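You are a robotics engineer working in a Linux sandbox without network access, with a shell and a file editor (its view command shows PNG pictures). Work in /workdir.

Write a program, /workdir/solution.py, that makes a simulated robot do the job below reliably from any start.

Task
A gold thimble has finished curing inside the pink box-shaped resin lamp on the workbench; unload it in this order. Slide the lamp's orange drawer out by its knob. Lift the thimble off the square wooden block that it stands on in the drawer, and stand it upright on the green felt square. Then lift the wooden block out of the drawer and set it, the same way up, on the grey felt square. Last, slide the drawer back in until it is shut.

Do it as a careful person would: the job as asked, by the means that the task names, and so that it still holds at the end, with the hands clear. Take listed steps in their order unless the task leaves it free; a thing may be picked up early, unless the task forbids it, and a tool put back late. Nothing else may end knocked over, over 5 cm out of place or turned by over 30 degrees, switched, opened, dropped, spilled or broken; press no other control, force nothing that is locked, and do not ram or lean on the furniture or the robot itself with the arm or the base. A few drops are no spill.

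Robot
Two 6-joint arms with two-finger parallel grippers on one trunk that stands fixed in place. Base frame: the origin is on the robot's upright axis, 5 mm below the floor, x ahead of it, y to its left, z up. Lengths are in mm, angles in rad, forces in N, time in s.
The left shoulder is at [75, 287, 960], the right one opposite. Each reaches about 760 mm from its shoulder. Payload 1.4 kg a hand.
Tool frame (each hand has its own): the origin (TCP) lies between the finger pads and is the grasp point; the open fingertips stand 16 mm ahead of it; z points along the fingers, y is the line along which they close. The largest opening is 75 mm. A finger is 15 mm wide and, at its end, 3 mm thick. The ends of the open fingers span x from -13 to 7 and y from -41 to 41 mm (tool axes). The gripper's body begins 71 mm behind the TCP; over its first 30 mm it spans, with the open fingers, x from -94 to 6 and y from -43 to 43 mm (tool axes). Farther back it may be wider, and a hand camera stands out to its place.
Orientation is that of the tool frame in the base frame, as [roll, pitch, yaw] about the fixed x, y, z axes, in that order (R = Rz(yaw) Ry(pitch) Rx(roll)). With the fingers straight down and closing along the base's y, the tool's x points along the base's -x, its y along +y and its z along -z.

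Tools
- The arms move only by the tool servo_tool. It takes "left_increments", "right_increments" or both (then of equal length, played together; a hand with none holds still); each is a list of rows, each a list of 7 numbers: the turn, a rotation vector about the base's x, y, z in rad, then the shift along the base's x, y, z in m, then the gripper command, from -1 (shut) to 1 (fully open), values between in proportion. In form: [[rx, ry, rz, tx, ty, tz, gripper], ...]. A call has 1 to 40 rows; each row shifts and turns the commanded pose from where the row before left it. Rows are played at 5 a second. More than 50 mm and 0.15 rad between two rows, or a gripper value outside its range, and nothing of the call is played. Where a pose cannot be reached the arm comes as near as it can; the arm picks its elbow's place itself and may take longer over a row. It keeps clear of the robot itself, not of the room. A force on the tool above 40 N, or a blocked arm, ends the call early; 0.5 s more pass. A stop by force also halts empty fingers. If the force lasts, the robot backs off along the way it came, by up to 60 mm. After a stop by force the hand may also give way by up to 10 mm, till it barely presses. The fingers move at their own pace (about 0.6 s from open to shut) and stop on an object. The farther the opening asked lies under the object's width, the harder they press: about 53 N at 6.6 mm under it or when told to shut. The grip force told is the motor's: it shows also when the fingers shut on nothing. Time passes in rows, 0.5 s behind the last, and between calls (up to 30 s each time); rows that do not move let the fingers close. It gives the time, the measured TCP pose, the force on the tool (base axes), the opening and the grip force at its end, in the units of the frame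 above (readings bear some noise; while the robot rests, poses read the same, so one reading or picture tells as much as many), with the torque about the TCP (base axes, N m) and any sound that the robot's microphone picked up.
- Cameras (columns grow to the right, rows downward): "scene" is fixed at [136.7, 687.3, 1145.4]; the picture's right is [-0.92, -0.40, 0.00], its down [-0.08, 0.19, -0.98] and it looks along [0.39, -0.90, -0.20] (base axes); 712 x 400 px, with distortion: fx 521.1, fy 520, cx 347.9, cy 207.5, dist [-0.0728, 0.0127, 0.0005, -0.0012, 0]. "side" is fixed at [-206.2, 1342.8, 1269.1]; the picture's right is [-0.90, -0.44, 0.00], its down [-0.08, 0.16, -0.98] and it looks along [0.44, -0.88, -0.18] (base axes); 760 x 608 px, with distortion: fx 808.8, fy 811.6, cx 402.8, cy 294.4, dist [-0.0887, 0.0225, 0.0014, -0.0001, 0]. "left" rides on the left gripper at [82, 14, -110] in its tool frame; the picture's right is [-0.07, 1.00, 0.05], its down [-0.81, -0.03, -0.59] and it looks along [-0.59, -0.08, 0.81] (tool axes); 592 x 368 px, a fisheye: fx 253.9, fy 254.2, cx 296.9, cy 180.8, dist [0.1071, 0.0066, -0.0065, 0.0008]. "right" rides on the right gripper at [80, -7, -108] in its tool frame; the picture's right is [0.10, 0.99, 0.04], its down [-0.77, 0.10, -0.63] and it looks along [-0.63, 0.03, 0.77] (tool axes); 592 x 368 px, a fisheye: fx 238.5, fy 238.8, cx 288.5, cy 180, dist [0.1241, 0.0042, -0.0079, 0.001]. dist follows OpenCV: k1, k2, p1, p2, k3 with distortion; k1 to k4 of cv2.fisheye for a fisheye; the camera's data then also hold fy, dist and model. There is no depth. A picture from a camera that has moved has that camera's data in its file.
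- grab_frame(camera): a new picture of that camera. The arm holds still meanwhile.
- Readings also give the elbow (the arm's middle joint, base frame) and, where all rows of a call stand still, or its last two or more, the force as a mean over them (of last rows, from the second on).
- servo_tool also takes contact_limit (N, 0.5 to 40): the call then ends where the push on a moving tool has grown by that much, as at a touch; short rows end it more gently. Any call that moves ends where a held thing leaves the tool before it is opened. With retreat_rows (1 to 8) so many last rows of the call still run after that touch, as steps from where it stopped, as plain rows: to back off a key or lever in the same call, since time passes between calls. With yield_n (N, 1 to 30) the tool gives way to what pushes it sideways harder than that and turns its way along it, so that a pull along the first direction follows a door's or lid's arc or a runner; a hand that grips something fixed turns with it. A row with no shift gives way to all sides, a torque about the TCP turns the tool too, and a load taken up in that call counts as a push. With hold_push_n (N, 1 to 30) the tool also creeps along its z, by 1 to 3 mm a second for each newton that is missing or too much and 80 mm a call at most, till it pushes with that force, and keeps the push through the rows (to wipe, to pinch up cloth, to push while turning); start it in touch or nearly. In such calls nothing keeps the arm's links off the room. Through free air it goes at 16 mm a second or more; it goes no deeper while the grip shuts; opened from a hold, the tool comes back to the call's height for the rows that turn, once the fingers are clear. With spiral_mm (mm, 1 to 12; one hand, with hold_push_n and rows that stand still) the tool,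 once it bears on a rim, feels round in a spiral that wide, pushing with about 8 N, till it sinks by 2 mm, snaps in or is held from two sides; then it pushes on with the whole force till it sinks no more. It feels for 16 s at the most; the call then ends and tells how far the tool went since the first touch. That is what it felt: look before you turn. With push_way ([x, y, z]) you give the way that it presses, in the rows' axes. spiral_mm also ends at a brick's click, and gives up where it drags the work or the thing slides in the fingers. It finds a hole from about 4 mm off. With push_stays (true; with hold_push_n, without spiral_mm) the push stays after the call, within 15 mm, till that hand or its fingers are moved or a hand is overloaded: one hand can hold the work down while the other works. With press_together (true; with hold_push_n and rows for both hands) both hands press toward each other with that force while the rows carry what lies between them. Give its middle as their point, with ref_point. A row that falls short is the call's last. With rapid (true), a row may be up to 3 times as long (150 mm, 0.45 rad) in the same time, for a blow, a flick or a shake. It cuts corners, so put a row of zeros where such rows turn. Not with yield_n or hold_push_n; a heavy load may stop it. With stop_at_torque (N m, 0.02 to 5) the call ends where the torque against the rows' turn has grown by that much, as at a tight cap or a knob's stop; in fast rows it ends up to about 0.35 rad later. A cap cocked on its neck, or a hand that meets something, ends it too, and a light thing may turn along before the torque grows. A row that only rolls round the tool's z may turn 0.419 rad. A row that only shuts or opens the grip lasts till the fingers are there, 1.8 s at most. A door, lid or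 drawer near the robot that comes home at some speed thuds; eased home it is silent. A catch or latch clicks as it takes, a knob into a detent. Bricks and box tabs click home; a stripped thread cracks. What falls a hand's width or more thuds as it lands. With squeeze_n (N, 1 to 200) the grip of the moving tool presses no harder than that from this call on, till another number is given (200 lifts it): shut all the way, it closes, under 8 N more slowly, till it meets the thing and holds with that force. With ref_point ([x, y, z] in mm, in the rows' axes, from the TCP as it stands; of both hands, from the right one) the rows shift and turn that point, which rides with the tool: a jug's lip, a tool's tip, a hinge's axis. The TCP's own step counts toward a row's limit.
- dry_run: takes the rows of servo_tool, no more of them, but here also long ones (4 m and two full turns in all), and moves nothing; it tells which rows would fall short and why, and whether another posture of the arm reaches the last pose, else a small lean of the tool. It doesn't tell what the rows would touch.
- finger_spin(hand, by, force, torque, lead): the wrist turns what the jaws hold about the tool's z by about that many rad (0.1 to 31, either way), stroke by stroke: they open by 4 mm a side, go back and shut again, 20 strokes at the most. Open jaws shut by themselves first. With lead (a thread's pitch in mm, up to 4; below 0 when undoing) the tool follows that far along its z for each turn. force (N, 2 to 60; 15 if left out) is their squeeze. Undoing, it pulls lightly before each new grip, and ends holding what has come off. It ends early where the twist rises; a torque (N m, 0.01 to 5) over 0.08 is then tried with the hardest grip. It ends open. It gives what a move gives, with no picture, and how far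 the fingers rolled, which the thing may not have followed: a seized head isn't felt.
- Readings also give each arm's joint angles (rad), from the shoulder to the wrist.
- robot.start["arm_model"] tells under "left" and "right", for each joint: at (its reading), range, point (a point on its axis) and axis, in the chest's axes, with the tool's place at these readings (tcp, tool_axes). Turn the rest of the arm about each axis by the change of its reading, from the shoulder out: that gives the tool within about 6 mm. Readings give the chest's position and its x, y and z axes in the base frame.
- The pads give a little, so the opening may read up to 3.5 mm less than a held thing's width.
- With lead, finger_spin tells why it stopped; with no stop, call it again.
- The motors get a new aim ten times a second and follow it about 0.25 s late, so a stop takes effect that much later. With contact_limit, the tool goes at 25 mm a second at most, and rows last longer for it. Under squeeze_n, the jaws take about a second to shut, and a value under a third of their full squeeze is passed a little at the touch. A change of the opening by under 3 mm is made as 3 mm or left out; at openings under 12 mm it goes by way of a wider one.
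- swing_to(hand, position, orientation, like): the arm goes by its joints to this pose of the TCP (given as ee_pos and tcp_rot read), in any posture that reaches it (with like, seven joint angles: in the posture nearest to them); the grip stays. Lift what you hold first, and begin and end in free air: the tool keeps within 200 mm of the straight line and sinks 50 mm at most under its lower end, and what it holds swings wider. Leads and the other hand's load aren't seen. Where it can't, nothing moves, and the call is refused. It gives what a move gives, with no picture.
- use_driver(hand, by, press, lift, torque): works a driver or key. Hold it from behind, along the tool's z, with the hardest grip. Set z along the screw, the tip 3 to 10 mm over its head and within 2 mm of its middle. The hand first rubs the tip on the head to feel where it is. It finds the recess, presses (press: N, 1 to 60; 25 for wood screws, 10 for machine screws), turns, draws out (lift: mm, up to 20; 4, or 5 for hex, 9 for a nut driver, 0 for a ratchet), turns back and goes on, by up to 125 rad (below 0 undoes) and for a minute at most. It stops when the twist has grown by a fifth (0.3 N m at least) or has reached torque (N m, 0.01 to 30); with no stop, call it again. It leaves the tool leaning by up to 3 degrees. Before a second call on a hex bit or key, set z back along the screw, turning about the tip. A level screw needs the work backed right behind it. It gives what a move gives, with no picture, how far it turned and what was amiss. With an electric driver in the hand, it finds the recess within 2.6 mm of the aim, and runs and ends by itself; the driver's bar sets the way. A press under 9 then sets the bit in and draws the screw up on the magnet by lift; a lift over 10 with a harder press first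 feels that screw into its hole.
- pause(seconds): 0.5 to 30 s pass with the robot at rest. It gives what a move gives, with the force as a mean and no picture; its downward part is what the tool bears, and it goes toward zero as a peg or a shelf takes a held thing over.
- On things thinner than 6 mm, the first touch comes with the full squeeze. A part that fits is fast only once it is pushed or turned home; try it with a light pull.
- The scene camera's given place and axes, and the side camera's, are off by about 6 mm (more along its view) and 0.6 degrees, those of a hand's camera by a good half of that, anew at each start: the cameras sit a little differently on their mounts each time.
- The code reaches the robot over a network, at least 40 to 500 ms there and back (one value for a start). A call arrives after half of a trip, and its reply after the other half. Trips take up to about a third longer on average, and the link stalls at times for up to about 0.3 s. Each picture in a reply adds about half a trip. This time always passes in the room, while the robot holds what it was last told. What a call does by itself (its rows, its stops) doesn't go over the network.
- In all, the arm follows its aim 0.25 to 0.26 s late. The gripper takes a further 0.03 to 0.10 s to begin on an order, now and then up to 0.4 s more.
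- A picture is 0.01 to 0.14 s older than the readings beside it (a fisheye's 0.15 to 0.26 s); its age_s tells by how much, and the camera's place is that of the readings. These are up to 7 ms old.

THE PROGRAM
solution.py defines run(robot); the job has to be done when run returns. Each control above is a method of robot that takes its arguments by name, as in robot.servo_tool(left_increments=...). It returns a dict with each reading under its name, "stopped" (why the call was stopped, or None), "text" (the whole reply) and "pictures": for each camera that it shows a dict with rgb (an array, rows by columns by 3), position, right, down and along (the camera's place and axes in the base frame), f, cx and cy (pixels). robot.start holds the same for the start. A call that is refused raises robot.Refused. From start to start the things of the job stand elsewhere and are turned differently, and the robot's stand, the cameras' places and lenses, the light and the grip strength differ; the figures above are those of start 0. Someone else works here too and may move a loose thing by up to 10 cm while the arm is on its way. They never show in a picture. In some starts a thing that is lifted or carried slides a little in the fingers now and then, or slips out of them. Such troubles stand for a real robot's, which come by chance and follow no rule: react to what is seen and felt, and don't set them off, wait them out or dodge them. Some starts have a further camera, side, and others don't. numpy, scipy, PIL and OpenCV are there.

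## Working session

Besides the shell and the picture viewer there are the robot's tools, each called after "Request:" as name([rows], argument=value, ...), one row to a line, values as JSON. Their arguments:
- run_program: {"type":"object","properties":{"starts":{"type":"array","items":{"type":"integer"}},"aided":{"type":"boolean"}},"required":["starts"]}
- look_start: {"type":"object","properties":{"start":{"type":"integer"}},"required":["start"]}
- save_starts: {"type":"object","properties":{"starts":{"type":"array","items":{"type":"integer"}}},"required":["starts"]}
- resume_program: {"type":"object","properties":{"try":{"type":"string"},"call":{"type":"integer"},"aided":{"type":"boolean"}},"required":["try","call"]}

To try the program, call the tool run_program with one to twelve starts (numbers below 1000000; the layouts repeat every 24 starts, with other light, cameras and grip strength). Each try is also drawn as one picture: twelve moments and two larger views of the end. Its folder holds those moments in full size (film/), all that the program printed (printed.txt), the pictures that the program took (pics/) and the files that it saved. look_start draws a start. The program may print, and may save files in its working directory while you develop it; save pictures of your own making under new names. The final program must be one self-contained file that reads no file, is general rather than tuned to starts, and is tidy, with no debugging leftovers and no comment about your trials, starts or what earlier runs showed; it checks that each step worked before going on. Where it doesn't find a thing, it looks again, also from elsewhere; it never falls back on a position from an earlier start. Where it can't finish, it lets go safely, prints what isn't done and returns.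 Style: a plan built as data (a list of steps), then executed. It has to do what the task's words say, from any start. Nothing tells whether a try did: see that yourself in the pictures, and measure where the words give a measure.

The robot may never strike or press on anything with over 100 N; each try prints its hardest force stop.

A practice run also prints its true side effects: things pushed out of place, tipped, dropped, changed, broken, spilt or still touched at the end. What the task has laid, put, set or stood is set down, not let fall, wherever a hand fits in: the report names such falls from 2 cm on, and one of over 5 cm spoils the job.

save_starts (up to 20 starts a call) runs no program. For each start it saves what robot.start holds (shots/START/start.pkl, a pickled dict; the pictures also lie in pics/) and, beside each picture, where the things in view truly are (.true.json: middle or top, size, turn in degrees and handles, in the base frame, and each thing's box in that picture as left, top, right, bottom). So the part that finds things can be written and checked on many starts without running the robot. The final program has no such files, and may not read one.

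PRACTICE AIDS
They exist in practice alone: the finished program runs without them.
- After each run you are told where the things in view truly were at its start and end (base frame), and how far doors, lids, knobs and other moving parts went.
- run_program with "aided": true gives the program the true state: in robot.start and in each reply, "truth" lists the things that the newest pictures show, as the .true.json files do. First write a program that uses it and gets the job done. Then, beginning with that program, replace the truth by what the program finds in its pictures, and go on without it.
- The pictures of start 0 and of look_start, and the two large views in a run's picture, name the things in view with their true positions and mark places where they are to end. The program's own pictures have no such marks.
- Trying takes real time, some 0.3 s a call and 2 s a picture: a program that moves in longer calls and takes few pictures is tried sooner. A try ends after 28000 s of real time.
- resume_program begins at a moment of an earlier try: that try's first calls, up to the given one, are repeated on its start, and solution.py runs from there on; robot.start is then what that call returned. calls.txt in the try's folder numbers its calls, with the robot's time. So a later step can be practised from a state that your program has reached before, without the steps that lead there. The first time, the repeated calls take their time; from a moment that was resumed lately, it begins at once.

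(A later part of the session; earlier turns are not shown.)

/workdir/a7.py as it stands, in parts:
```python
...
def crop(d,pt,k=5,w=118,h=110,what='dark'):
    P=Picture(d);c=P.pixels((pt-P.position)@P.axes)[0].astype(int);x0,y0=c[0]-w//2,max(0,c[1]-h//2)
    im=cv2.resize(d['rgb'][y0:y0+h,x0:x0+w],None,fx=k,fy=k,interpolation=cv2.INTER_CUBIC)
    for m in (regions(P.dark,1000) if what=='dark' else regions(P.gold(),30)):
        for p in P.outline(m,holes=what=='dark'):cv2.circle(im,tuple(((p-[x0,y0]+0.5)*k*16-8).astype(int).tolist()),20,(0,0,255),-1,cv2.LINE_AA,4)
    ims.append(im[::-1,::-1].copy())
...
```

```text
truly, at the start (base frame, mm): resin lamp tray middle [715.0, 20.0, 885.0], slid to 0.0 (shut 0.0, open 105.0); felt patch middle [472.0, -150.0, 869.0], turned 79.0 degrees; printing block middle [721.0, 20.0, 891.0], turned -84.0 degrees; felt patch middle [510.0, 247.0, 869.0], turned -102.0 degrees; resin pendant middle [448.0, -44.0, 870.0], turned -30.0 degrees; felt flower middle [414.0, 205.0, 869.0], turned -85.0 degrees; resin pendant middle [432.0, 21.0, 870.0], turned -111.0 degrees; wooden tag middle [410.0, 363.0, 869.0], turned -86.0 degrees; chipboard tag middle [493.0, -400.0, 868.0], turned -26.0 degrees; tape cassette middle [571.0, -368.0, 874.0], turned -116.0 degrees; label printer text key middle [700.0, -168.0, 918.0], slid to -0.0 (shut 0.0, open 3.0); glue gun dock power switch middle [631.0, 202.0, 891.0], turned to -10.0 degrees (shut -10.0, open 10.0); label printer print key middle [708.0, -237.0, 918.0], slid to -0.0 (shut 0.0, open 3.0); resin lamp start key middle [716.0, -30.0, 958.0], slid to -0.0 (shut 0.0, open 3.0)
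truly, at the end (base frame, mm): resin lamp tray middle [715.0, 20.0, 885.0], slid to 0.0 (shut 0.0, open 105.0); thimble middle [478.0, -150.0, 884.0], turned -93.0 degrees; felt patch middle [472.0, -150.0, 869.0], turned 79.0 degrees; printing block middle [512.0, 248.0, 884.0], turned -97.0 degrees; felt patch middle [510.0, 247.0, 869.0], turned -102.0 degrees; felt flower middle [414.0, 205.0, 869.0], turned -85.0 degrees; wooden tag middle [410.0, 363.0, 869.0], turned -86.0 degrees; resin pendant middle [448.0, -44.0, 870.0], turned -30.0 degrees; chipboard tag middle [493.0, -400.0, 868.0], turned -26.0 degrees; resin pendant middle [432.0, 21.0, 870.0], turned -111.0 degrees; tape cassette middle [571.0, -368.0, 874.0], turned -116.0 degrees; glue gun dock power switch middle [631.0, 202.0, 891.0], turned to -10.0 degrees (shut -10.0, open 10.0); glue gun trigger middle [678.0, 237.0, 966.0], slid to -0.0 (shut 0.0, open 9.0); glue gun middle [702.0, 240.0, 955.0], turned -84.0 degrees; glue gun dock middle [673.0, 237.0, 886.0], turned -84.0 degrees; label printer text key middle [700.0, -168.0, 918.0], slid to -0.0 (shut 0.0, open 3.0)
truly, parts that move: resin lamp tray slides from 0 (shut) to 105 (open) mm: 0 at the start, 0 to 104.2 on the way, 0 at the end; label printer text key slides from 0 (shut) to 3 (open) mm: -0 at the start, -0 to -0 on the way, -0 at the end; glue gun dock power switch turns from -10 (shut) to 10 (open) degrees: -10 at the start, -10 to -10 on the way, -10 at the end; label printer print key slides from 0 (shut) to 3 (open) mm: -0 at the start, -0 to -0 on the way, -0 at the end; resin lamp start key slides from 0 (shut) to 3 (open) mm: -0 at the start, -0 to -0 on the way, -0 at the end; glue gun trigger slides from 0 (shut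) to 9 (open) mm: -0 at the start, -0 to -0 on the way, -0 at the end; embosser crank turns from 0 (shut) to 1080 (open) degrees: 0 at the start, 0 to 0 on the way, 0 at the end; embosser roller turns from 0 (shut) to 360 (open) degrees: 0 at the start, 0 to 0 on the way, 0 at the end
Done: find the lamp and the felts
Done: slide the drawer out
Done: stand the thimble on the green felt
Done: move the thimble inward if it is at its felt's edge
Done: set the block on the grey felt
Done: move the block inward if it is at its felt's edge
Done: slide the drawer shut
Done: see that the thimble still stands on its felt
Done: see that the block is still on its felt
Done: see that the block is the same way up

start 12010: the program ran to its end; ended at 222 s after 148 calls; force stops 0; side effects: none; picture: runs/050_start12010/film.png
truly, at the start (base frame, mm): resin lamp tray middle [733.0, 90.0, 880.0], slid to 0.0 (shut 0.0, open 105.0); felt patch middle [500.0, -93.0, 864.0], turned 39.0 degrees; felt patch middle [526.0, 288.0, 864.0], turned 74.0 degrees; felt flower middle [428.0, 268.0, 863.0], turned -83.0 degrees; resin pendant middle [450.0, 85.0, 864.0], turned -122.0 degrees; resin pendant middle [455.0, 9.0, 864.0], turned -90.0 degrees; wooden tag middle [440.0, 435.0, 863.0], turned -121.0 degrees; chipboard tag middle [507.0, -360.0, 862.0], turned -79.0 degrees; glue gun dock power switch middle [647.0, 271.0, 885.0], turned to -10.0 degrees (shut -10.0, open 10.0); glue gun trigger middle [694.0, 307.0, 960.0], slid to -0.0 (shut 0.0, open 9.0); tape cassette middle [636.0, -257.0, 869.0], turned -129.0 degrees
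truly, at the end (base frame, mm): resin lamp tray middle [733.0, 91.0, 880.0], slid to 0.0 (shut 0.0, open 105.0); thimble middle [502.0, -96.0, 878.0], turned -105.0 degrees; felt patch middle [500.0, -93.0, 864.0], turned 39.0 degrees; printing block middle [527.0, 289.0, 878.0], turned -91.0 degrees; felt patch middle [526.0, 288.0, 864.0], turned 74.0 degrees; felt flower middle [428.0, 268.0, 863.0], turned -83.0 degrees; resin pendant middle [450.0, 85.0, 864.0], turned -122.0 degrees; chipboard tag middle [507.0, -360.0, 862.0], turned -79.0 degrees; wooden tag middle [440.0, 435.0, 863.0], turned -121.0 degrees; resin pendant middle [455.0, 9.0, 864.0], turned -90.0 degrees; rubber stamp middle [603.0, -362.0, 896.0], turned -111.0 degrees; glue gun dock power switch middle [647.0, 271.0, 885.0], turned to -10.0 degrees (shut -10.0, open 10.0); tape cassette middle [636.0, -257.0, 869.0], turned -129.0 degrees; glue gun trigger middle [694.0, 307.0, 960.0], slid to -0.0 (shut 0.0, open 9.0); glue gun middle [718.0, 310.0, 950.0], turned -84.0 degrees; glue gun dock middle [689.0, 306.0, 881.0], turned -84.0 degrees
truly, parts that move: resin lamp tray slides from 0 (shut) to 105 (open) mm: 0 at the start, 0 to 104.6 on the way, 0 at the end; glue gun dock power switch turns from -10 (shut) to 10 (open) degrees: -10 at the start, -10 to -10 on the way, -10 at the end; glue gun trigger slides from 0 (shut) to 9 (open) mm: -0 at the start, -0 to -0 on the way, -0 at the end; embosser crank turns from 0 (shut) to 1080 (open) degrees: 0 at the start, 0 to 0 on the way, 0 at the end; label printer text key slides from 0 (shut) to 3 (open) mm: -0 at the start, -0 to -0 on the way, -0 at the end; label printer print key slides from 0 (shut) to 3 (open) mm: -0 at the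 start, -0 to -0 on the way, -0 at the end; resin lamp start key slides from 0 (shut) to 3 (open) mm: -0 at the start, -0 to -0 on the way, -0 at the end; label printer lid turns from 0 (shut) to 100 (open) degrees: -0 at the start, -0 to -0 on the way, -0 at the end
Done: find the lamp and the felts
Done: slide the drawer out
Done: stand the thimble on the green felt
Done: move the thimble inward if it is at its felt's edge
Done: set the block on the grey felt
Done: move the block inward if it is at its felt's edge
Done: slide the drawer shut
Done: see that the thimble still stands on its felt
Done: see that the block is still on its felt
Done: see that the block is the same way up

start 12011: the program ran to its end; ended at 229 s after 153 calls; force stops 0; side effects: none; picture: runs/050_start12011/film.png
truly, at the start (base frame, mm): resin lamp tray middle [753.0, 48.0, 888.0], slid to 0.0 (shut 0.0, open 105.0); thimble middle [758.0, 48.0, 917.0], turned -83.0 degrees; felt patch middle [583.0, -201.0, 872.0], turned 24.0 degrees; printing block middle [758.0, 48.0, 894.0], turned -83.0 degrees; felt patch middle [534.0, 200.0, 872.0], turned 73.0 degrees; felt flower middle [447.0, 221.0, 872.0], turned -85.0 degrees; wooden tag middle [428.0, 348.0, 872.0], turned -107.0 degrees; resin pendant middle [482.0, 41.0, 873.0], turned -125.0 degrees; resin pendant middle [481.0, -36.0, 873.0], turned -34.0 degrees; glue gun dock power switch middle [665.0, 229.0, 894.0], turned to -10.0 degrees (shut -10.0, open 10.0); glue gun trigger middle [712.0, 264.0, 969.0], slid to -0.0 (shut 0.0, open 9.0)
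truly, at the end (base frame, mm): resin lamp tray middle [753.0, 48.0, 888.0], slid to 0.0 (shut 0.0, open 105.0); thimble middle [574.0, -204.0, 886.0], turned -94.0 degrees; felt patch middle [583.0, -201.0, 872.0], turned 24.0 degrees; printing block middle [538.0, 199.0, 887.0], turned -101.0 degrees; felt patch middle [534.0, 200.0, 872.0], turned 73.0 degrees; felt flower middle [447.0, 221.0, 872.0], turned -85.0 degrees; wooden tag middle [428.0, 348.0, 872.0], turned -107.0 degrees; resin pendant middle [481.0, -36.0, 873.0], turned -34.0 degrees; resin pendant middle [482.0, 41.0, 873.0], turned -125.0 degrees; chipboard tag middle [568.0, -426.0, 871.0], turned -58.0 degrees; glue gun dock power switch middle [665.0, 229.0, 894.0], turned to -10.0 degrees (shut -10.0, open 10.0); tape cassette middle [643.0, -332.0, 877.0], turned -129.0 degrees; glue gun trigger middle [712.0, 264.0, 969.0], slid to -0.0 (shut 0.0, open 9.0); glue gun dock middle [707.0, 264.0, 889.0], turned -83.0 degrees; glue gun middle [737.0, 267.0, 958.0], turned -83.0 degrees; leather patch middle [411.0, 591.0, 871.0], turned -83.0 degrees
truly, parts that move: resin lamp tray slides from 0 (shut) to 105 (open) mm: 0 at the start, 0 to 100.8 on the way, 0 at the end; glue gun dock power switch turns from -10 (shut) to 10 (open) degrees: -10 at the start, -10 to -10 on the way, -10 at the end; glue gun trigger slides from 0 (shut) to 9 (open) mm: -0 at the start, -0 to -0 on the way, -0 at the end; embosser crank turns from 0 (shut) to 1080 (open) degrees: 0 at the start, 0 to 0 on the way, 0 at the end; label printer print key slides from 0 (shut) to 3 (open) mm: -0 at the start, -0 to -0 on the way, -0 at the end; resin lamp start key slides from 0 (shut) to 3 (open) mm: -0 at the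 start, -0 to -0 on the way, -0 at the end; label printer text key slides from 0 (shut) to 3 (open) mm: -0 at the start, -0 to -0 on the way, -0 at the end; embosser roller turns from 0 (shut) to 360 (open) degrees: 0 at the start, 0 to 0 on the way, 0 at the end
Done: find the lamp and the felts
Done: slide the drawer out
Done: stand the thimble on the green felt
Done: move the thimble inward if it is at its felt's edge
Done: set the block on the grey felt
Done: move the block inward if it is at its felt's edge
Done: slide the drawer shut
Done: see that the thimble still stands on its felt
Done: see that the block is still on its felt
Done: see that the block is the same way up

start 12013: the program ran to its end; ended at 187 s after 150 calls; force stops 0; side effects: none; picture: runs/050_start12013/film.png
truly, at the start (base frame, mm): resin lamp tray middle [671.0, 57.0, 871.0], slid to 0.0 (shut 0.0, open 105.0); thimble middle [677.0, 57.0, 900.0], turned -88.0 degrees; felt patch middle [407.0, -197.0, 854.0], turned -136.0 degrees; printing block middle [677.0, 57.0, 877.0], turned -88.0 degrees; felt patch middle [486.0, 258.0, 854.0], turned 105.0 degrees; resin pendant middle [387.0, 72.0, 855.0], turned -67.0 degrees; felt flower middle [380.0, 271.0, 854.0], turned -92.0 degrees; resin pendant middle [394.0, -5.0, 855.0], turned -135.0 degrees; wooden tag middle [414.0, 359.0, 854.0], turned -95.0 degrees; glue gun dock power switch middle [601.0, 245.0, 876.0], turned to -10.0 degrees (shut -10.0, open 10.0); tape cassette middle [520.0, -250.0, 860.0], turned -109.0 degrees; glue gun trigger middle [650.0, 276.0, 951.0], slid to -0.0 (shut 0.0, open 9.0); chipboard tag middle [441.0, -375.0, 853.0], turned -64.0 degrees; glue gun dock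 middle [645.0, 276.0, 872.0], turned -88.0 degrees; resin lamp start key middle [669.0, 7.0, 943.0], slid to -0.0 (shut 0.0, open 3.0); glue gun middle [675.0, 277.0, 941.0], turned -88.0 degrees
truly, at the end (base frame, mm): resin lamp tray middle [671.0, 57.0, 871.0], slid to 0.0 (shut 0.0, open 105.0); thimble middle [407.0, -196.0, 869.0], turned -101.0 degrees; felt patch middle [407.0, -197.0, 854.0], turned -136.0 degrees; printing block middle [486.0, 258.0, 869.0], turned -96.0 degrees; felt patch middle [486.0, 258.0, 854.0], turned 105.0 degrees; felt flower middle [380.0, 271.0, 854.0], turned -92.0 degrees; wooden tag middle [414.0, 359.0, 854.0], turned -95.0 degrees; tape cassette middle [520.0, -250.0, 860.0], turned -109.0 degrees; chipboard tag middle [441.0, -375.0, 853.0], turned -64.0 degrees; resin pendant middle [387.0, 72.0, 855.0], turned -67.0 degrees; glue gun dock power switch middle [601.0, 245.0, 876.0], turned to -10.0 degrees (shut -10.0, open 10.0); glue gun trigger middle [650.0, 276.0, 951.0], slid to -0.0 (shut 0.0, open 9.0); rubber stamp middle [593.0, -334.0, 887.0], turned -78.0 degrees; resin pendant middle [394.0, -5.0, 855.0], turned -135.0 degrees; label printer print key middle [645.0, -199.0, 903.0], slid to -0.0 (shut 0.0, open 3.0); glue gun middle [675.0, 277.0, 941.0], turned -88.0 degrees
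truly, parts that move: resin lamp tray slides from 0 (shut) to 105 (open) mm: 0 at the start, 0 to 102.7 on the way, 0 at the end; glue gun dock power switch turns from -10 (shut) to 10 (open) degrees: -10 at the start, -10 to -10 on the way, -10 at the end; glue gun trigger slides from 0 (shut) to 9 (open) mm: -0 at the start, -0 to -0 on the way, -0 at the end; resin lamp start key slides from 0 (shut) to 3 (open) mm: -0 at the start, -0 to -0 on the way, -0 at the end; label printer print key slides from 0 (shut) to 3 (open) mm: -0 at the start, -0 to -0 on the way, -0 at the end; label printer text key slides from 0 (shut) to 3 (open) mm: -0 at the start, -0 to -0 on the way, -0 at the end; embosser crank turns from 0 (shut) to 1080 (open) degrees: 0 at the start, 0 to 0 on the way, 0 at the end
Done: find the lamp and the felts
Done: slide the drawer out
Done: stand the thimble on the green felt
Done: move the thimble inward if it is at its felt's edge
Done: set the block on the grey felt
Done: move the block inward if it is at its felt's edge
Done: slide the drawer shut
Done: see that the thimble still stands on its felt
Done: see that the block is still on its felt
Done: see that the block is the same way up

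start 12014: the program ran to its end; ended at 222 s after 158 calls; force stops 0; side effects: none; picture: runs/050_start12014/film.png
truly, at the start (base frame, mm): resin lamp tray middle [739.0, -8.0, 889.0], slid to 0.0 (shut 0.0, open 105.0); felt patch middle [471.0, -156.0, 873.0], turned -6.0 degrees; printing block middle [745.0, -8.0, 895.0], turned -88.0 degrees; felt patch middle [540.0, 220.0, 873.0], turned -69.0 degrees; resin pendant middle [466.0, -63.0, 873.0], turned -120.0 degrees; felt flower middle [460.0, 197.0, 872.0], turned -86.0 degrees; resin pendant middle [456.0, 0.0, 873.0], turned -147.0 degrees; wooden tag middle [476.0, 323.0, 872.0], turned -42.0 degrees; tape cassette middle [550.0, -316.0, 878.0], turned -87.0 degrees; chipboard tag middle [477.0, -440.0, 871.0], turned -94.0 degrees; glue gun dock power switch middle [668.0, 180.0, 894.0], turned to -10.0 degrees (shut -10.0, open 10.0)
truly, at the end (base frame, mm): resin lamp tray middle [733.0, -10.0, 889.0], slid to 0.0 (shut 0.0, open 105.0); thimble middle [471.0, -158.0, 887.0], turned -94.0 degrees; felt patch middle [472.0, -156.0, 873.0], turned -6.0 degrees; printing block middle [547.0, 218.0, 887.0], turned -99.0 degrees; felt patch middle [540.0, 220.0, 873.0], turned -69.0 degrees; felt flower middle [460.0, 197.0, 872.0], turned -86.0 degrees; wooden tag middle [476.0, 323.0, 872.0], turned -42.0 degrees; tape cassette middle [550.0, -316.0, 878.0], turned -87.0 degrees; resin pendant middle [466.0, -63.0, 873.0], turned -120.0 degrees; chipboard tag middle [477.0, -440.0, 871.0], turned -94.0 degrees; resin pendant middle [456.0, 0.0, 873.0], turned -147.0 degrees; rubber stamp middle [571.0, -434.0, 905.0], turned -141.0 degrees; glue gun dock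 power switch middle [668.0, 180.0, 894.0], turned to -10.0 degrees (shut -10.0, open 10.0); glue gun trigger middle [718.0, 212.0, 969.0], slid to -0.0 (shut 0.0, open 9.0); label printer print key middle [714.0, -264.0, 921.0], slid to -0.0 (shut 0.0, open 3.0); label printer text key middle [711.0, -194.0, 921.0], slid to -0.0 (shut 0.0, open 3.0)
truly, parts that move: resin lamp tray slides from 0 (shut) to 105 (open) mm: 0 at the start, 0 to 105 on the way, 0 at the end; glue gun dock power switch turns from -10 (shut) to 10 (open) degrees: -10 at the start, -10 to -10 on the way, -10 at the end; glue gun trigger slides from 0 (shut) to 9 (open) mm: -0 at the start, -0 to -0 on the way, -0 at the end; embosser crank turns from 0 (shut) to 1080 (open) degrees: 0 at the start, 0 to 0 on the way, 0 at the end; label printer print key slides from 0 (shut) to 3 (open) mm: -0 at the start, -0 to -0 on the way, -0 at the end; label printer text key slides from 0 (shut) to 3 (open) mm: -0 at the start, -0 to -0 on the way, -0 at the end; resin lamp start key slides from 0 (shut) to 3 (open) mm: -0 at the start, -0 to -0 on the way, -0 at the end; embosser roller turns from 0 (shut) to 360 (open) degrees: 0 at the start, 0 to 0 on the way, 0 at the end
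Done: find the lamp and the felts
Done: slide the drawer out
Done: stand the thimble on the green felt
Done: move the thimble inward if it is at its felt's edge
Done: set the block on the grey felt
Done: move the block inward if it is at its felt's edge
Done: slide the drawer shut
Done: see that the thimble still stands on its felt
Done: see that the block is still on its felt
Done: see that the block is the same way up

start 12015: the program ran to its end; ended at 384 s after 197 calls; force stops 0; side effects: thimble tipped; print block was dragged, not carried; picture: runs/050_start12015/film.png
truly, at the start (base frame, mm): resin lamp tray middle [724.0, -68.0, 881.0], slid to 0.0 (shut 0.0, open 105.0); felt patch middle [452.0, -193.0, 865.0], turned -10.0 degrees; printing block middle [729.0, -68.0, 887.0], turned -94.0 degrees; felt patch middle [463.0, 72.0, 865.0], turned 73.0 degrees; resin pendant middle [441.0, -93.0, 866.0], turned -107.0 degrees; resin pendant middle [448.0, -21.0, 866.0], turned -66.0 degrees; felt flower middle [472.0, 179.0, 865.0], turned -96.0 degrees; tape cassette middle [480.0, -360.0, 870.0], turned -135.0 degrees; wooden tag middle [524.0, 259.0, 865.0], turned -108.0 degrees; chipboard tag middle [427.0, -442.0, 864.0], turned -88.0 degrees; label printer text key middle [676.0, -250.0, 914.0], slid to -0.0 (shut 0.0, open 3.0); resin lamp start key middle [716.0, -117.0, 954.0], slid to -0.0 (shut 0.0, open 3.0); label printer print key middle [671.0, -320.0, 914.0], slid to -0.0 (shut 0.0, open 3.0); glue gun dock power switch middle [673.0, 126.0, 887.0], turned to -10.0 degrees (shut -10.0, open 10.0)
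truly, at the end (base frame, mm): resin lamp tray middle [607.0, -62.0, 881.0], slid to 104.9 (shut 0.0, open 105.0); thimble middle [624.0, -220.0, 870.0], turned 42.0 degrees; felt patch middle [452.0, -193.0, 865.0], turned -10.0 degrees; printing block middle [613.0, -62.0, 887.0], turned -95.0 degrees; felt patch middle [463.0, 72.0, 865.0], turned 73.0 degrees; felt flower middle [472.0, 179.0, 865.0], turned -96.0 degrees; wooden tag middle [524.0, 259.0, 865.0], turned -108.0 degrees; tape cassette middle [480.0, -360.0, 870.0], turned -135.0 degrees; resin pendant middle [441.0, -93.0, 866.0], turned -107.0 degrees; chipboard tag middle [427.0, -442.0, 864.0], turned -88.0 degrees; resin pendant middle [448.0, -21.0, 866.0], turned -66.0 degrees; label printer text key middle [676.0, -250.0, 914.0], slid to -0.0 (shut 0.0, open 3.0); label printer print key middle [671.0, -320.0, 914.0], slid to -0.0 (shut 0.0, open 3.0); rubber stamp middle [605.0, -453.0, 897.0], turned -112.0 degrees; glue gun dock power switch middle [673.0, 126.0, 887.0], turned to -10.0 degrees (shut -10.0, open 10.0); leather patch middle [493.0, 531.0, 864.0], turned -94.0 degrees
truly, parts that move: resin lamp tray slides from 0 (shut) to 105 (open) mm: 0 at the start, 0 to 105 on the way, 104.9 at the end; label printer text key slides from 0 (shut) to 3 (open) mm: -0 at the start, -0 to -0 on the way, -0 at the end; resin lamp start key slides from 0 (shut) to 3 (open) mm: -0 at the start, -0 to -0 on the way, -0 at the end; label printer print key slides from 0 (shut) to 3 (open) mm: -0 at the start, -0 to -0 on the way, -0 at the end; glue gun dock power switch turns from -10 (shut) to 10 (open) degrees: -10 at the start, -10 to -10 on the way, -10 at the end; glue gun trigger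 slides from 0 (shut) to 9 (open) mm: -0 at the start, -0 to -0 on the way, -0 at the end; embosser crank turns from 0 (shut) to 1080 (open) degrees: 0 at the start, 0 to 0 on the way, 0 at the end; label printer lid turns from 0 (shut) to 100 (open) degrees: -0 at the start, -0 to -0 on the way, -0 at the end
Done: find the lamp and the felts
Done: slide the drawer out
Trouble with 'stand the thimble on the green felt': stopped in row 15 (right hand): the held thing left the tool; the commanded pose is now the measured one
Trouble with 'stand the thimble on the green felt': stopped in row 3 (right hand): the held thing left the tool; the commanded pose is now the measured one
Trouble with 'stand the thimble on the green felt': stopped in row 1 (right hand): the held thing left the tool; the commanded pose is now the measured one
Trouble with 'stand the thimble on the green felt': the thimble is not between the fingers
Trouble with 'stand the thimble on the green felt': stopped in row 4 (right hand): the held thing left the tool; the commanded pose is now the measured one
Trouble with 'stand the thimble on the green felt': stopped in row 1 (right hand): the held thing left the tool; the commanded pose is now the measured one
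Not done: stand the thimble on the green felt; move the thimble inward if it is at its felt's edge; set the block on the grey felt; move the block inward if it is at its felt's edge; slide the drawer shut; see that the thimble still stands on its felt; see that the block is still on its felt; see that the block is the same way up
```

View /workdir/runs/050_start12015/film.png

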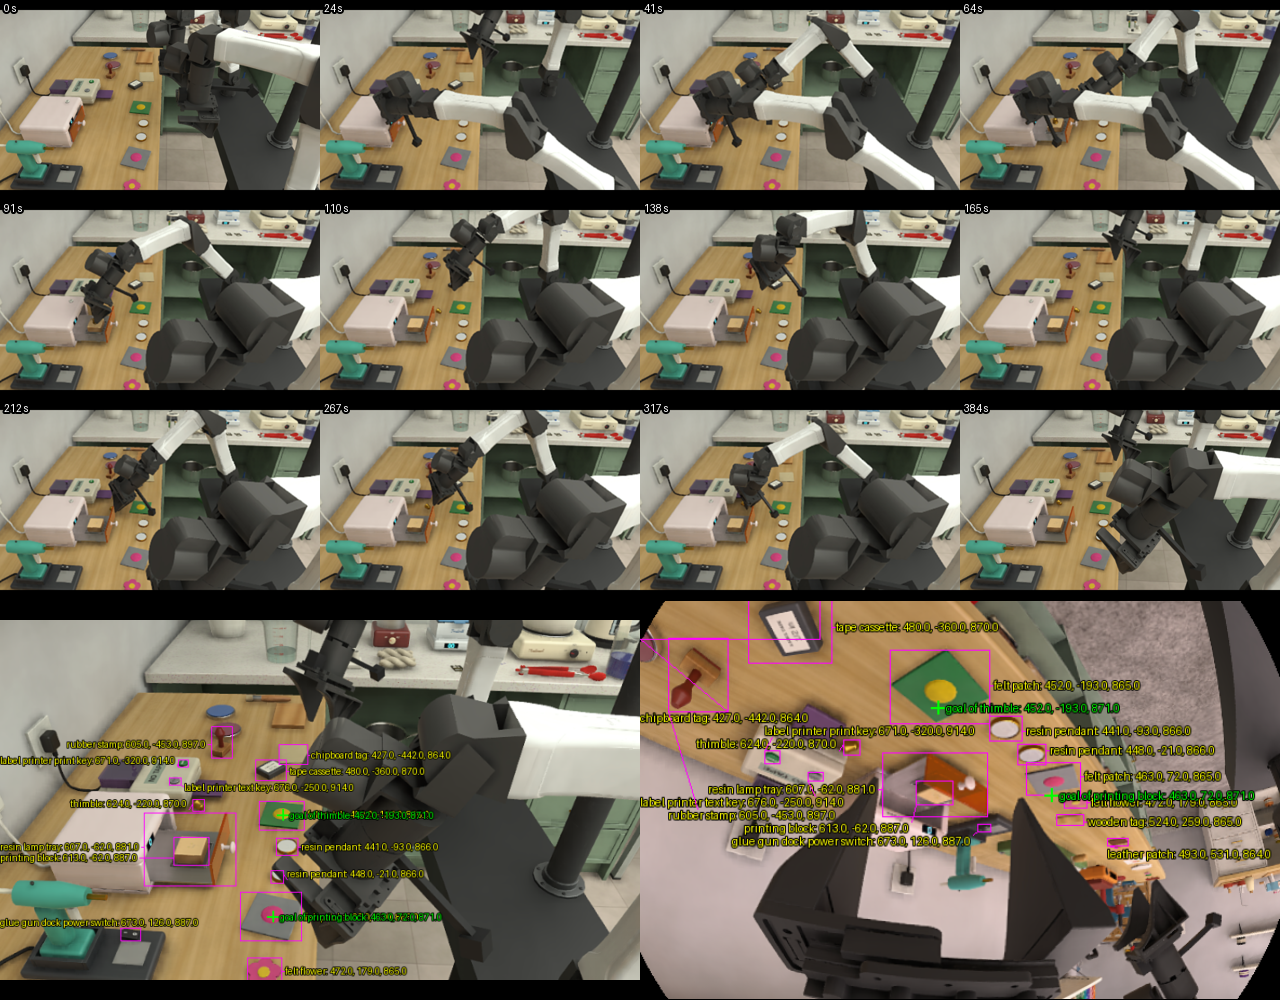

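```bash
cd /workdir/runs/050_start12015 && ls; ls pics | grep png | tr '\n' ' '; echo; sed -n 50,200p calls.txt | cut -c1-150
```

```text
calls.txt
film
film.png
pics
printed.txt
solution.py
000_left.png 000_right.png 000_scene.png 000_side.png 002_left.png 005_right.png 008_left.png 010_left.png 012_left.png 019_left.png 021_right.png 024_right.png 026_right.png 032_right.png 033_left.png 035_right.png 036_left.png 039_right.png 040_left.png 043_right.png 044_left.png 046_right.png 047_left.png 050_right.png 051_left.png 059_left.png 062_left.png 067_right.png 069_right.png 072_right.png 077_right.png 085_right.png 088_left.png 090_right.png 093_right.png 095_right.png 102_right.png 104_right.png 106_right.png 118_right.png 120_left.png 122_right.png 125_right.png 127_right.png 133_right.png 135_right.png 138_right.png 148_right.png 150_left.png 153_right.png 155_right.png 157_right.png 163_right.png 165_right.png 168_right.png 178_right.png 180_left.png 182_right.png 185_right.png 187_right.png 193_right.png 195_right.png 197_right.png 205_right.png 207_left.png 209_right.png 212_right.png 214_right.png 220_right.png 222_right.png 224_right.png 234_right.png 236_left.png 
50 81.3 s servo_tool
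51 84.5 s servo_tool
52 85.6 s servo_tool
53 86.1 s grab_frame
54 88.2 s servo_tool
55 88.6 s grab_frame
56 91.1 s servo_tool
57 91.5 s grab_frame
58 93.5 s servo_tool
59 97.0 s servo_tool
60 98.8 s servo_tool
61 99.2 s grab_frame
62 103.7 s servo_tool
63 105.7 s servo_tool
64 107.8 s servo_tool
65 109.5 s servo_tool
66 111.7 s servo_tool
67 112.1 s grab_frame
68 115.4 s servo_tool
69 115.8 s grab_frame
70 118.6 s servo_tool
71 119.0 s grab_frame
72 122.5 s servo_tool
73 122.9 s grab_frame
74 127.9 s servo_tool
75 128.4 s grab_frame
76 131.5 s servo_tool
77 134.3 s servo_tool
78 138.4 s servo_tool
79 140.0 s servo_tool
80 140.4 s grab_frame
81 142.5 s servo_tool
82 142.9 s grab_frame
83 145.4 s servo_tool
84 145.8 s grab_frame
85 147.8 s servo_tool
86 149.4 s servo_tool
87 153.1 s servo_tool
88 155.1 s servo_tool
89 157.0 s servo_tool
90 159.1 s servo_tool
91 160.9 s servo_tool
92 165.1 s servo_tool
93 165.5 s grab_frame
94 168.8 s servo_tool
95 169.3 s grab_frame
96 172.5 s servo_tool
97 172.9 s grab_frame
98 176.2 s servo_tool
99 176.7 s grab_frame
100 181.8 s servo_tool
101 182.2 s grab_frame
102 185.3 s servo_tool
103 188.4 s servo_tool
104 192.5 s servo_tool
105 194.1 s servo_tool
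106 194.5 s grab_frame
107 196.6 s servo_tool
108 197.0 s grab_frame
109 199.4 s servo_tool
110 199.9 s grab_frame
111 202.0 s servo_tool
112 203.3 s servo_tool
113 204.8 s servo_tool
114 206.4 s servo_tool
115 209.9 s servo_tool
116 212.0 s servo_tool
117 213.8 s servo_tool
118 217.9 s servo_tool
119 218.4 s grab_frame
120 221.7 s servo_tool
121 222.2 s grab_frame
122 225.4 s servo_tool
123 225.8 s grab_frame
124 229.2 s servo_tool
125 229.6 s grab_frame
126 234.7 s servo_tool
127 235.1 s grab_frame
128 238.3 s servo_tool
129 241.5 s servo_tool
130 245.6 s servo_tool
131 247.2 s servo_tool
132 247.6 s grab_frame
133 249.7 s servo_tool
134 250.2 s grab_frame
135 252.7 s servo_tool
136 253.1 s grab_frame
137 255.2 s servo_tool
138 256.6 s servo_tool
139 258.1 s servo_tool
140 259.7 s servo_tool
141 263.6 s servo_tool
142 265.8 s servo_tool
143 267.5 s servo_tool
144 271.9 s servo_tool
145 272.3 s grab_frame
146 275.6 s servo_tool
147 276.1 s grab_frame
148 279.5 s servo_tool
149 279.9 s grab_frame
150 283.5 s servo_tool
151 284.0 s grab_frame
152 289.2 s servo_tool
153 289.7 s grab_frame
154 293.0 s servo_tool
155 295.8 s servo_tool
156 300.1 s servo_tool
157 301.6 s servo_tool
158 302.1 s grab_frame
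159 304.2 s servo_tool
160 304.6 s grab_frame
161 307.1 s servo_tool
162 307.5 s grab_frame
163 309.6 s servo_tool
164 311.2 s servo_tool
165 314.9 s servo_tool
166 317.1 s servo_tool
167 318.8 s servo_tool
168 323.5 s servo_tool
169 324.0 s grab_frame
170 327.3 s servo_tool
171 327.7 s grab_frame
172 331.1 s servo_tool
173 331.5 s grab_frame
174 335.3 s servo_tool
175 335.7 s grab_frame
176 340.8 s servo_tool
177 341.2 s grab_frame
178 344.5 s servo_tool
179 349.6 s servo_tool
180 353.7 s servo_tool
181 355.2 s servo_tool
182 355.7 s grab_frame
183 357.8 s servo_tool
184 358.2 s grab_frame
185 360.7 s servo_tool
186 361.1 s grab_frame
187 363.2 s servo_tool
188 364.6 s servo_tool
189 366.1 s servo_tool
190 367.7 s servo_tool
191 370.8 s servo_tool
192 373.0 s servo_tool
193 374.7 s servo_tool
194 379.3 s servo_tool
195 379.7 s grab_frame
196 383.1 s servo_tool
197 383.6 s grab_frame
```

```bash
cd /workdir && cat > mm.py <<'EOF'
import sys
from PIL import Image,ImageDraw
d=sys.argv[1];names=sys.argv[2].split(',');cols=int(sys.argv[3]) if len(sys.argv)>3 else 3
box=tuple(map(int,sys.argv[4].split(','))) if len(sys.argv)>4 else (0,0,592,368)
s=float(sys.argv[5]) if len(sys.argv)>5 else 1
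w,h=int((box[2]-box[0])*s),int((box[3]-box[1])*s)
M=Image.new('RGB',(w*cols,h*((len(names)+cols-1)//cols)))
import glob
for i,n in enumerate(names):
    p=glob.glob(f'runs/{d}/pics/{int(n):03d}_*.png')[0]
    im=Image.open(p).convert('RGB').crop(box).resize((w,h),Image.LANCZOS)
    ImageDraw.Draw(im).text((3,3),n,fill='white')
    M.paste(im,(w*(i%cols),h*(i//cols)))
M.save('m.png')
EOF
python mm.py 050_start12015 77,102,104,106,122,133,135,138,153,163,165,168,182,193,195,197,209,220,222,224 4 170,70,420,260 1.5
```

```text
(no output)
```

View /workdir/m.png

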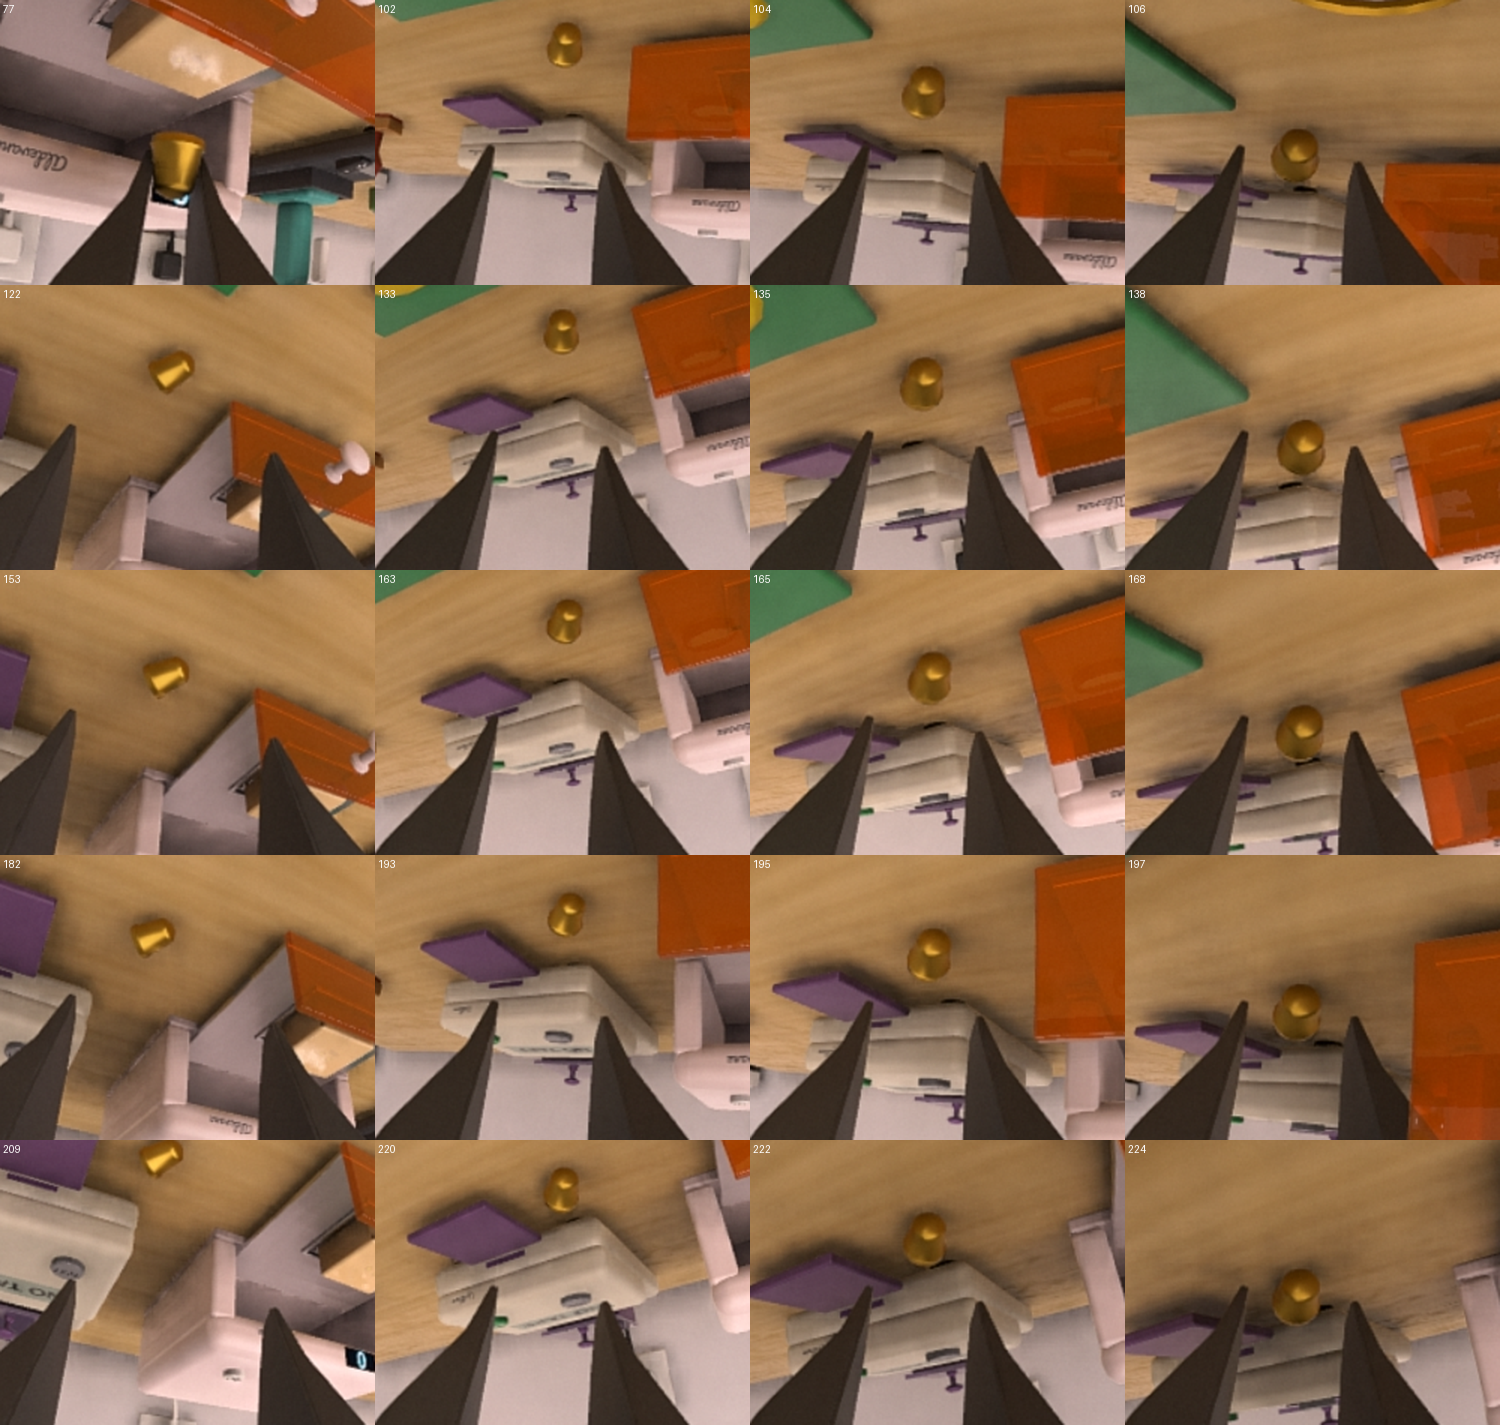

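```bash
cd /workdir && cat dev.py; echo ------; cat ds2.py; echo -----; cat drop6.py
```

```text
# ---- dev harness: logs every call, prints estimates against the truth
import pickle,traceback,sys
np.set_printoptions(linewidth=250,suppress=True,precision=1)
REPLAY=0;CALLS=[];LOOKS=[];TR={}
class Spy:
    def __init__(s,r):s.r=r;s.start=r.start;s.Refused=r.Refused
    def servo_tool(s,**k):
        o=s.r.servo_tool(**k);CALLS.append(('servo',k,{a:b for a,b in o.items() if a!='pictures'}))
        ex={a:b for a,b in o.items() if a not in s.start and 'allow a turn' not in a and 'mean force' not in a and 'stops so' not in a}
        if ex or o['stopped']:print('   !!',o['stopped'],{a:b for a,b in ex.items() if 'stopped' not in a})
        return o
    def grab_frame(s,**k):
        o=s.r.grab_frame(**k);CALLS.append(('grab',k,dict(o)))
        for t in o.get('truth',[]):TR[t['name']]=t
        return o
_look=Scene.look
def look(S,arm,*a,**k):
    FITS.clear();h0=S.pose(arm.name).inverse();b={n:h0@S.pose(n).position for n in SHAPES};GS.clear();V=_look(S,arm,*a,**k);seen=V.sighted;CAMS.append((V.camera(S.belief).position,V.camera(S.belief).axes,{n:(S.pose(n).position,S.pose(n).axes) for n in list(SHAPES)+["bench"]},dict(S.carrier),S.belief["thimble size"]));h=S.pose(arm.name).inverse();o=CALLS[-1][2];T={t['name']:t for t in o.get('truth',[])}
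    LOOKS.append((arm.name,o['pictures'][arm.name],[(f[0],f[1].parts,f[1].senses,f[2],f[3]) for f in FITS]))
    print(f'  L{len(LOOKS)-1}',arm.name[0],'|',', '.join(f[0] for f in FITS),*GS,'| jump',*[f"{n[:5]} {np.linalg.norm(h@S.pose(n).position-b[n]):.1f}" for n in sorted(seen)],'| slide %.1f'%S.slide,'lamp',S.belief['lamp'])
    tr=T.get('resin lamp tray')
    if tr:
        u=-unit(np.array(tr['axis']));print('       true slide',tr['now'],'lamp',(np.array(tr['handles'][0])+u*tr['now']),'%.1f'%heading(u),*[f"{n[-5:]} {T[n]['centre'][:2]} z{T[n]['foot_top_z'][0]-TR.setdefault('z',tr['handles'][0][2]-35):.0f} t{T[n]['tilt']}" for n in('thimble','printing block') if n in T])
    for n in('thimble','block'):
        t=T.get(n if n=='thimble' else 'printing block')
        if S.carrier[n]!='drawer' and (n in seen or S.carrier[n]==arm.name):
            p=S.pose(n);print('       est',n,S.carrier[n],p.position-Z*S.belief['bench'],'tilt %.0f'%(np.arccos(min(1,p.axes[2,2]))/DEG),'true',t and (t['centre'][:2],t['foot_top_z'][0]-TR['z'],t['tilt']))
    return V
GS=[];CAMS=[];_bg=View.block_guess
def bg(V,*a):
    r=_bg(V,*a);GS.append("B%.2f"%r[0]);return r
View.block_guess=bg
_gs=View.guesses
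def gs(V,*a):
    r=_gs(V,*a);i=np.argmax([g[0] for g in r]);print("    guess",a[0],i,"%.2f up %.2f"%(r[i][0],r[0][0]),r[i][1] and r[i][1].position-Z*V.scene.belief["bench"]);return r
View.guesses=gs
Scene.look=look
_move=Arm.move
def move(A,goals,*a,**k):
    r=_move(A,goals,*a,**k);g=A.chain.pose(goals[-1]);p=A.pose()
    print('  go',A.name[0],'t%.0f'%A.readings['time'],g.position.round(),'pitch %.0f yaw %.0f'%(np.arccos(-g.axes[2,2])/DEG,heading(g.axes[:,2])),'err',p.position-g.position,turn_between(g.axes,p.axes)/DEG,'F',A.read('ft_force'),'w',A.read('grip_width'));return r
Arm.move=move
_press=Arm.press
def press(A,f,*a,**k):
    p=A.pose();r=_press(A,f,*a,**k);print('  press',A.name[0],f,'moved',A.pose().position-p.position,turn_between(p.axes,A.pose().axes)/DEG,'F',A.read('ft_force'));return r
Arm.press=press
_grip=Arm.grip
def grip(A,*a,**k):
    p=A.pose();r=_grip(A,*a,**k);print('  grip',A.name[0],a,r,A.read('finger_force'),'moved',A.pose().position-p.position);return r
Arm.grip=grip
_run=run
def run(robot):
    out=sys.stdout
    if not REPLAY:sys.stdout=open('dev.txt','w')
    try:_run(Spy(robot))
    except Exception:print('EXC',[(f.name,f.lineno) for f in traceback.extract_tb(sys.exc_info()[2])][2:],sys.exc_info()[1])
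    finally:
        if not REPLAY:pickle.dump((CALLS,LOOKS,dict(robot.start,cams=CAMS)),open('log.pkl','wb'));sys.stdout.close();sys.stdout=out
------
# pictures of the failed try, with cameras fitted on the green felt
import sys,glob,pickle,json
for f in sorted(glob.glob('src/[1-4]*.py')):exec(compile(open(f).read(),f,'exec'))
from PIL import Image
out=[]
felt=Pose((470,-148,865),turn(Z*136*DEG))
for n in [81,84,86,89,91,102,105,107,124,127,129,131,134,144,146,149,167,171,173,176,186,188,190,201,203,206,211,213,226,229,231,236,238]:
    p=f'runs/030_start3000/pics/{n:03d}_right';d=json.load(open(p+'.json'));d['rgb']=np.array(Image.open(p+'.png').convert('RGB'))
    P=Picture(d,Pose());c0=P.mount
    o=next(P.felts('green felt',np.zeros(P.light.shape,bool)))
    ray=c0.axes@o[:,0].sum(0);spot=c0.position+ray*(868-c0.position[2])/ray[2]
    c0=c0.moved((felt.position-spot)*(X+Y))
    cam=lambda b:Pose(c0.position+b['c'][:3],turn(b['c'][3:]*DEG)@c0.axes)
    b,a,s=fit(Belief.of({'c':[20,20,8,2.5,2.5,10]}),['c'],FELT,lambda b:cam(b).inverse()@felt@FELT.points,o)
    print(n,a,len(o),b['c'].round(1));c=cam(b)
    out.append(dict(run='030_start3000',i=n,data=d,cam=(c.position,c.axes),size=np.zeros(2),mid=felt.position+Z*16,tilt=0 if n<150 else 99,t=None))
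pickle.dump(out,open('/tmp/ds2.pkl','wb'))
-----

# deliberate low drops at lift (dev only)
DROPS2={'block':[40]}
_close=Job.close_on
def close_on(J,arm,name):
    _close(J,arm,name)
    if DROPS2.get(name):
        h=J.hand(arm);J.go(arm,Pose(h.position+(0,4,DROPS2[name].pop(0)),turn(Y*-.03)@h.axes),stride=10)
        arm.grip(arm.read('grip_width')+5);arm.grip(0)
        raise Failed('DROPPED ON PURPOSE')
Job.close_on=close_on
# lay the thimble down on the felt on purpose (dev only)
DROPS={'thimble':[1]}
_place=Job.place
def place(J,name):
    if DROPS.get(name):
        DROPS[name].pop();S=J.scene;arm=S.arms[S.carrier[name]];rg=np.random.default_rng(int(arm.readings['time']*10))
        J.go(arm,*plan_route(S,arm,name,plan_set_down(S,arm,name,30,True).moved(Z*38)),stride=14)
        g=S.relative(arm.name,name);top=S.pose('green felt')@(Z*6);st=bearing(arm,top)-heading(np.cross(g.axes[:,1],Z));So=Solids(S)
        for _ in range(200):
            ax=turn(Z*(st+rg.uniform(-180,180))*DEG)@turn(g.axes[:,1]*rg.choice([-80,80])*DEG);h=Pose(top+Z*13-10*ax[:,2]*(X+Y),ax)@g
            if not strain(S,arm,h,h.moved(Z*40)) and So.crowding(arm,h,35,[name])[0]<5:break
        J.go(arm,h.moved(Z*60),stride=20);S.look(arm);J.go(arm,h,stride=8);arm.grip(32);J.go(arm,h.moved(Z*50),stride=10)
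        raise Failed('DROPPED ON PURPOSE yaw %.0f'%heading(ax[:,2]))
    _place(J,name)
Job.place=place
```

Request:
save_starts(starts=[12015])

```text
shots/12015: start.pkl, pics/000_scene.true.json, pics/000_right.true.json, pics/000_left.true.json, pics/000_side.true.json
```

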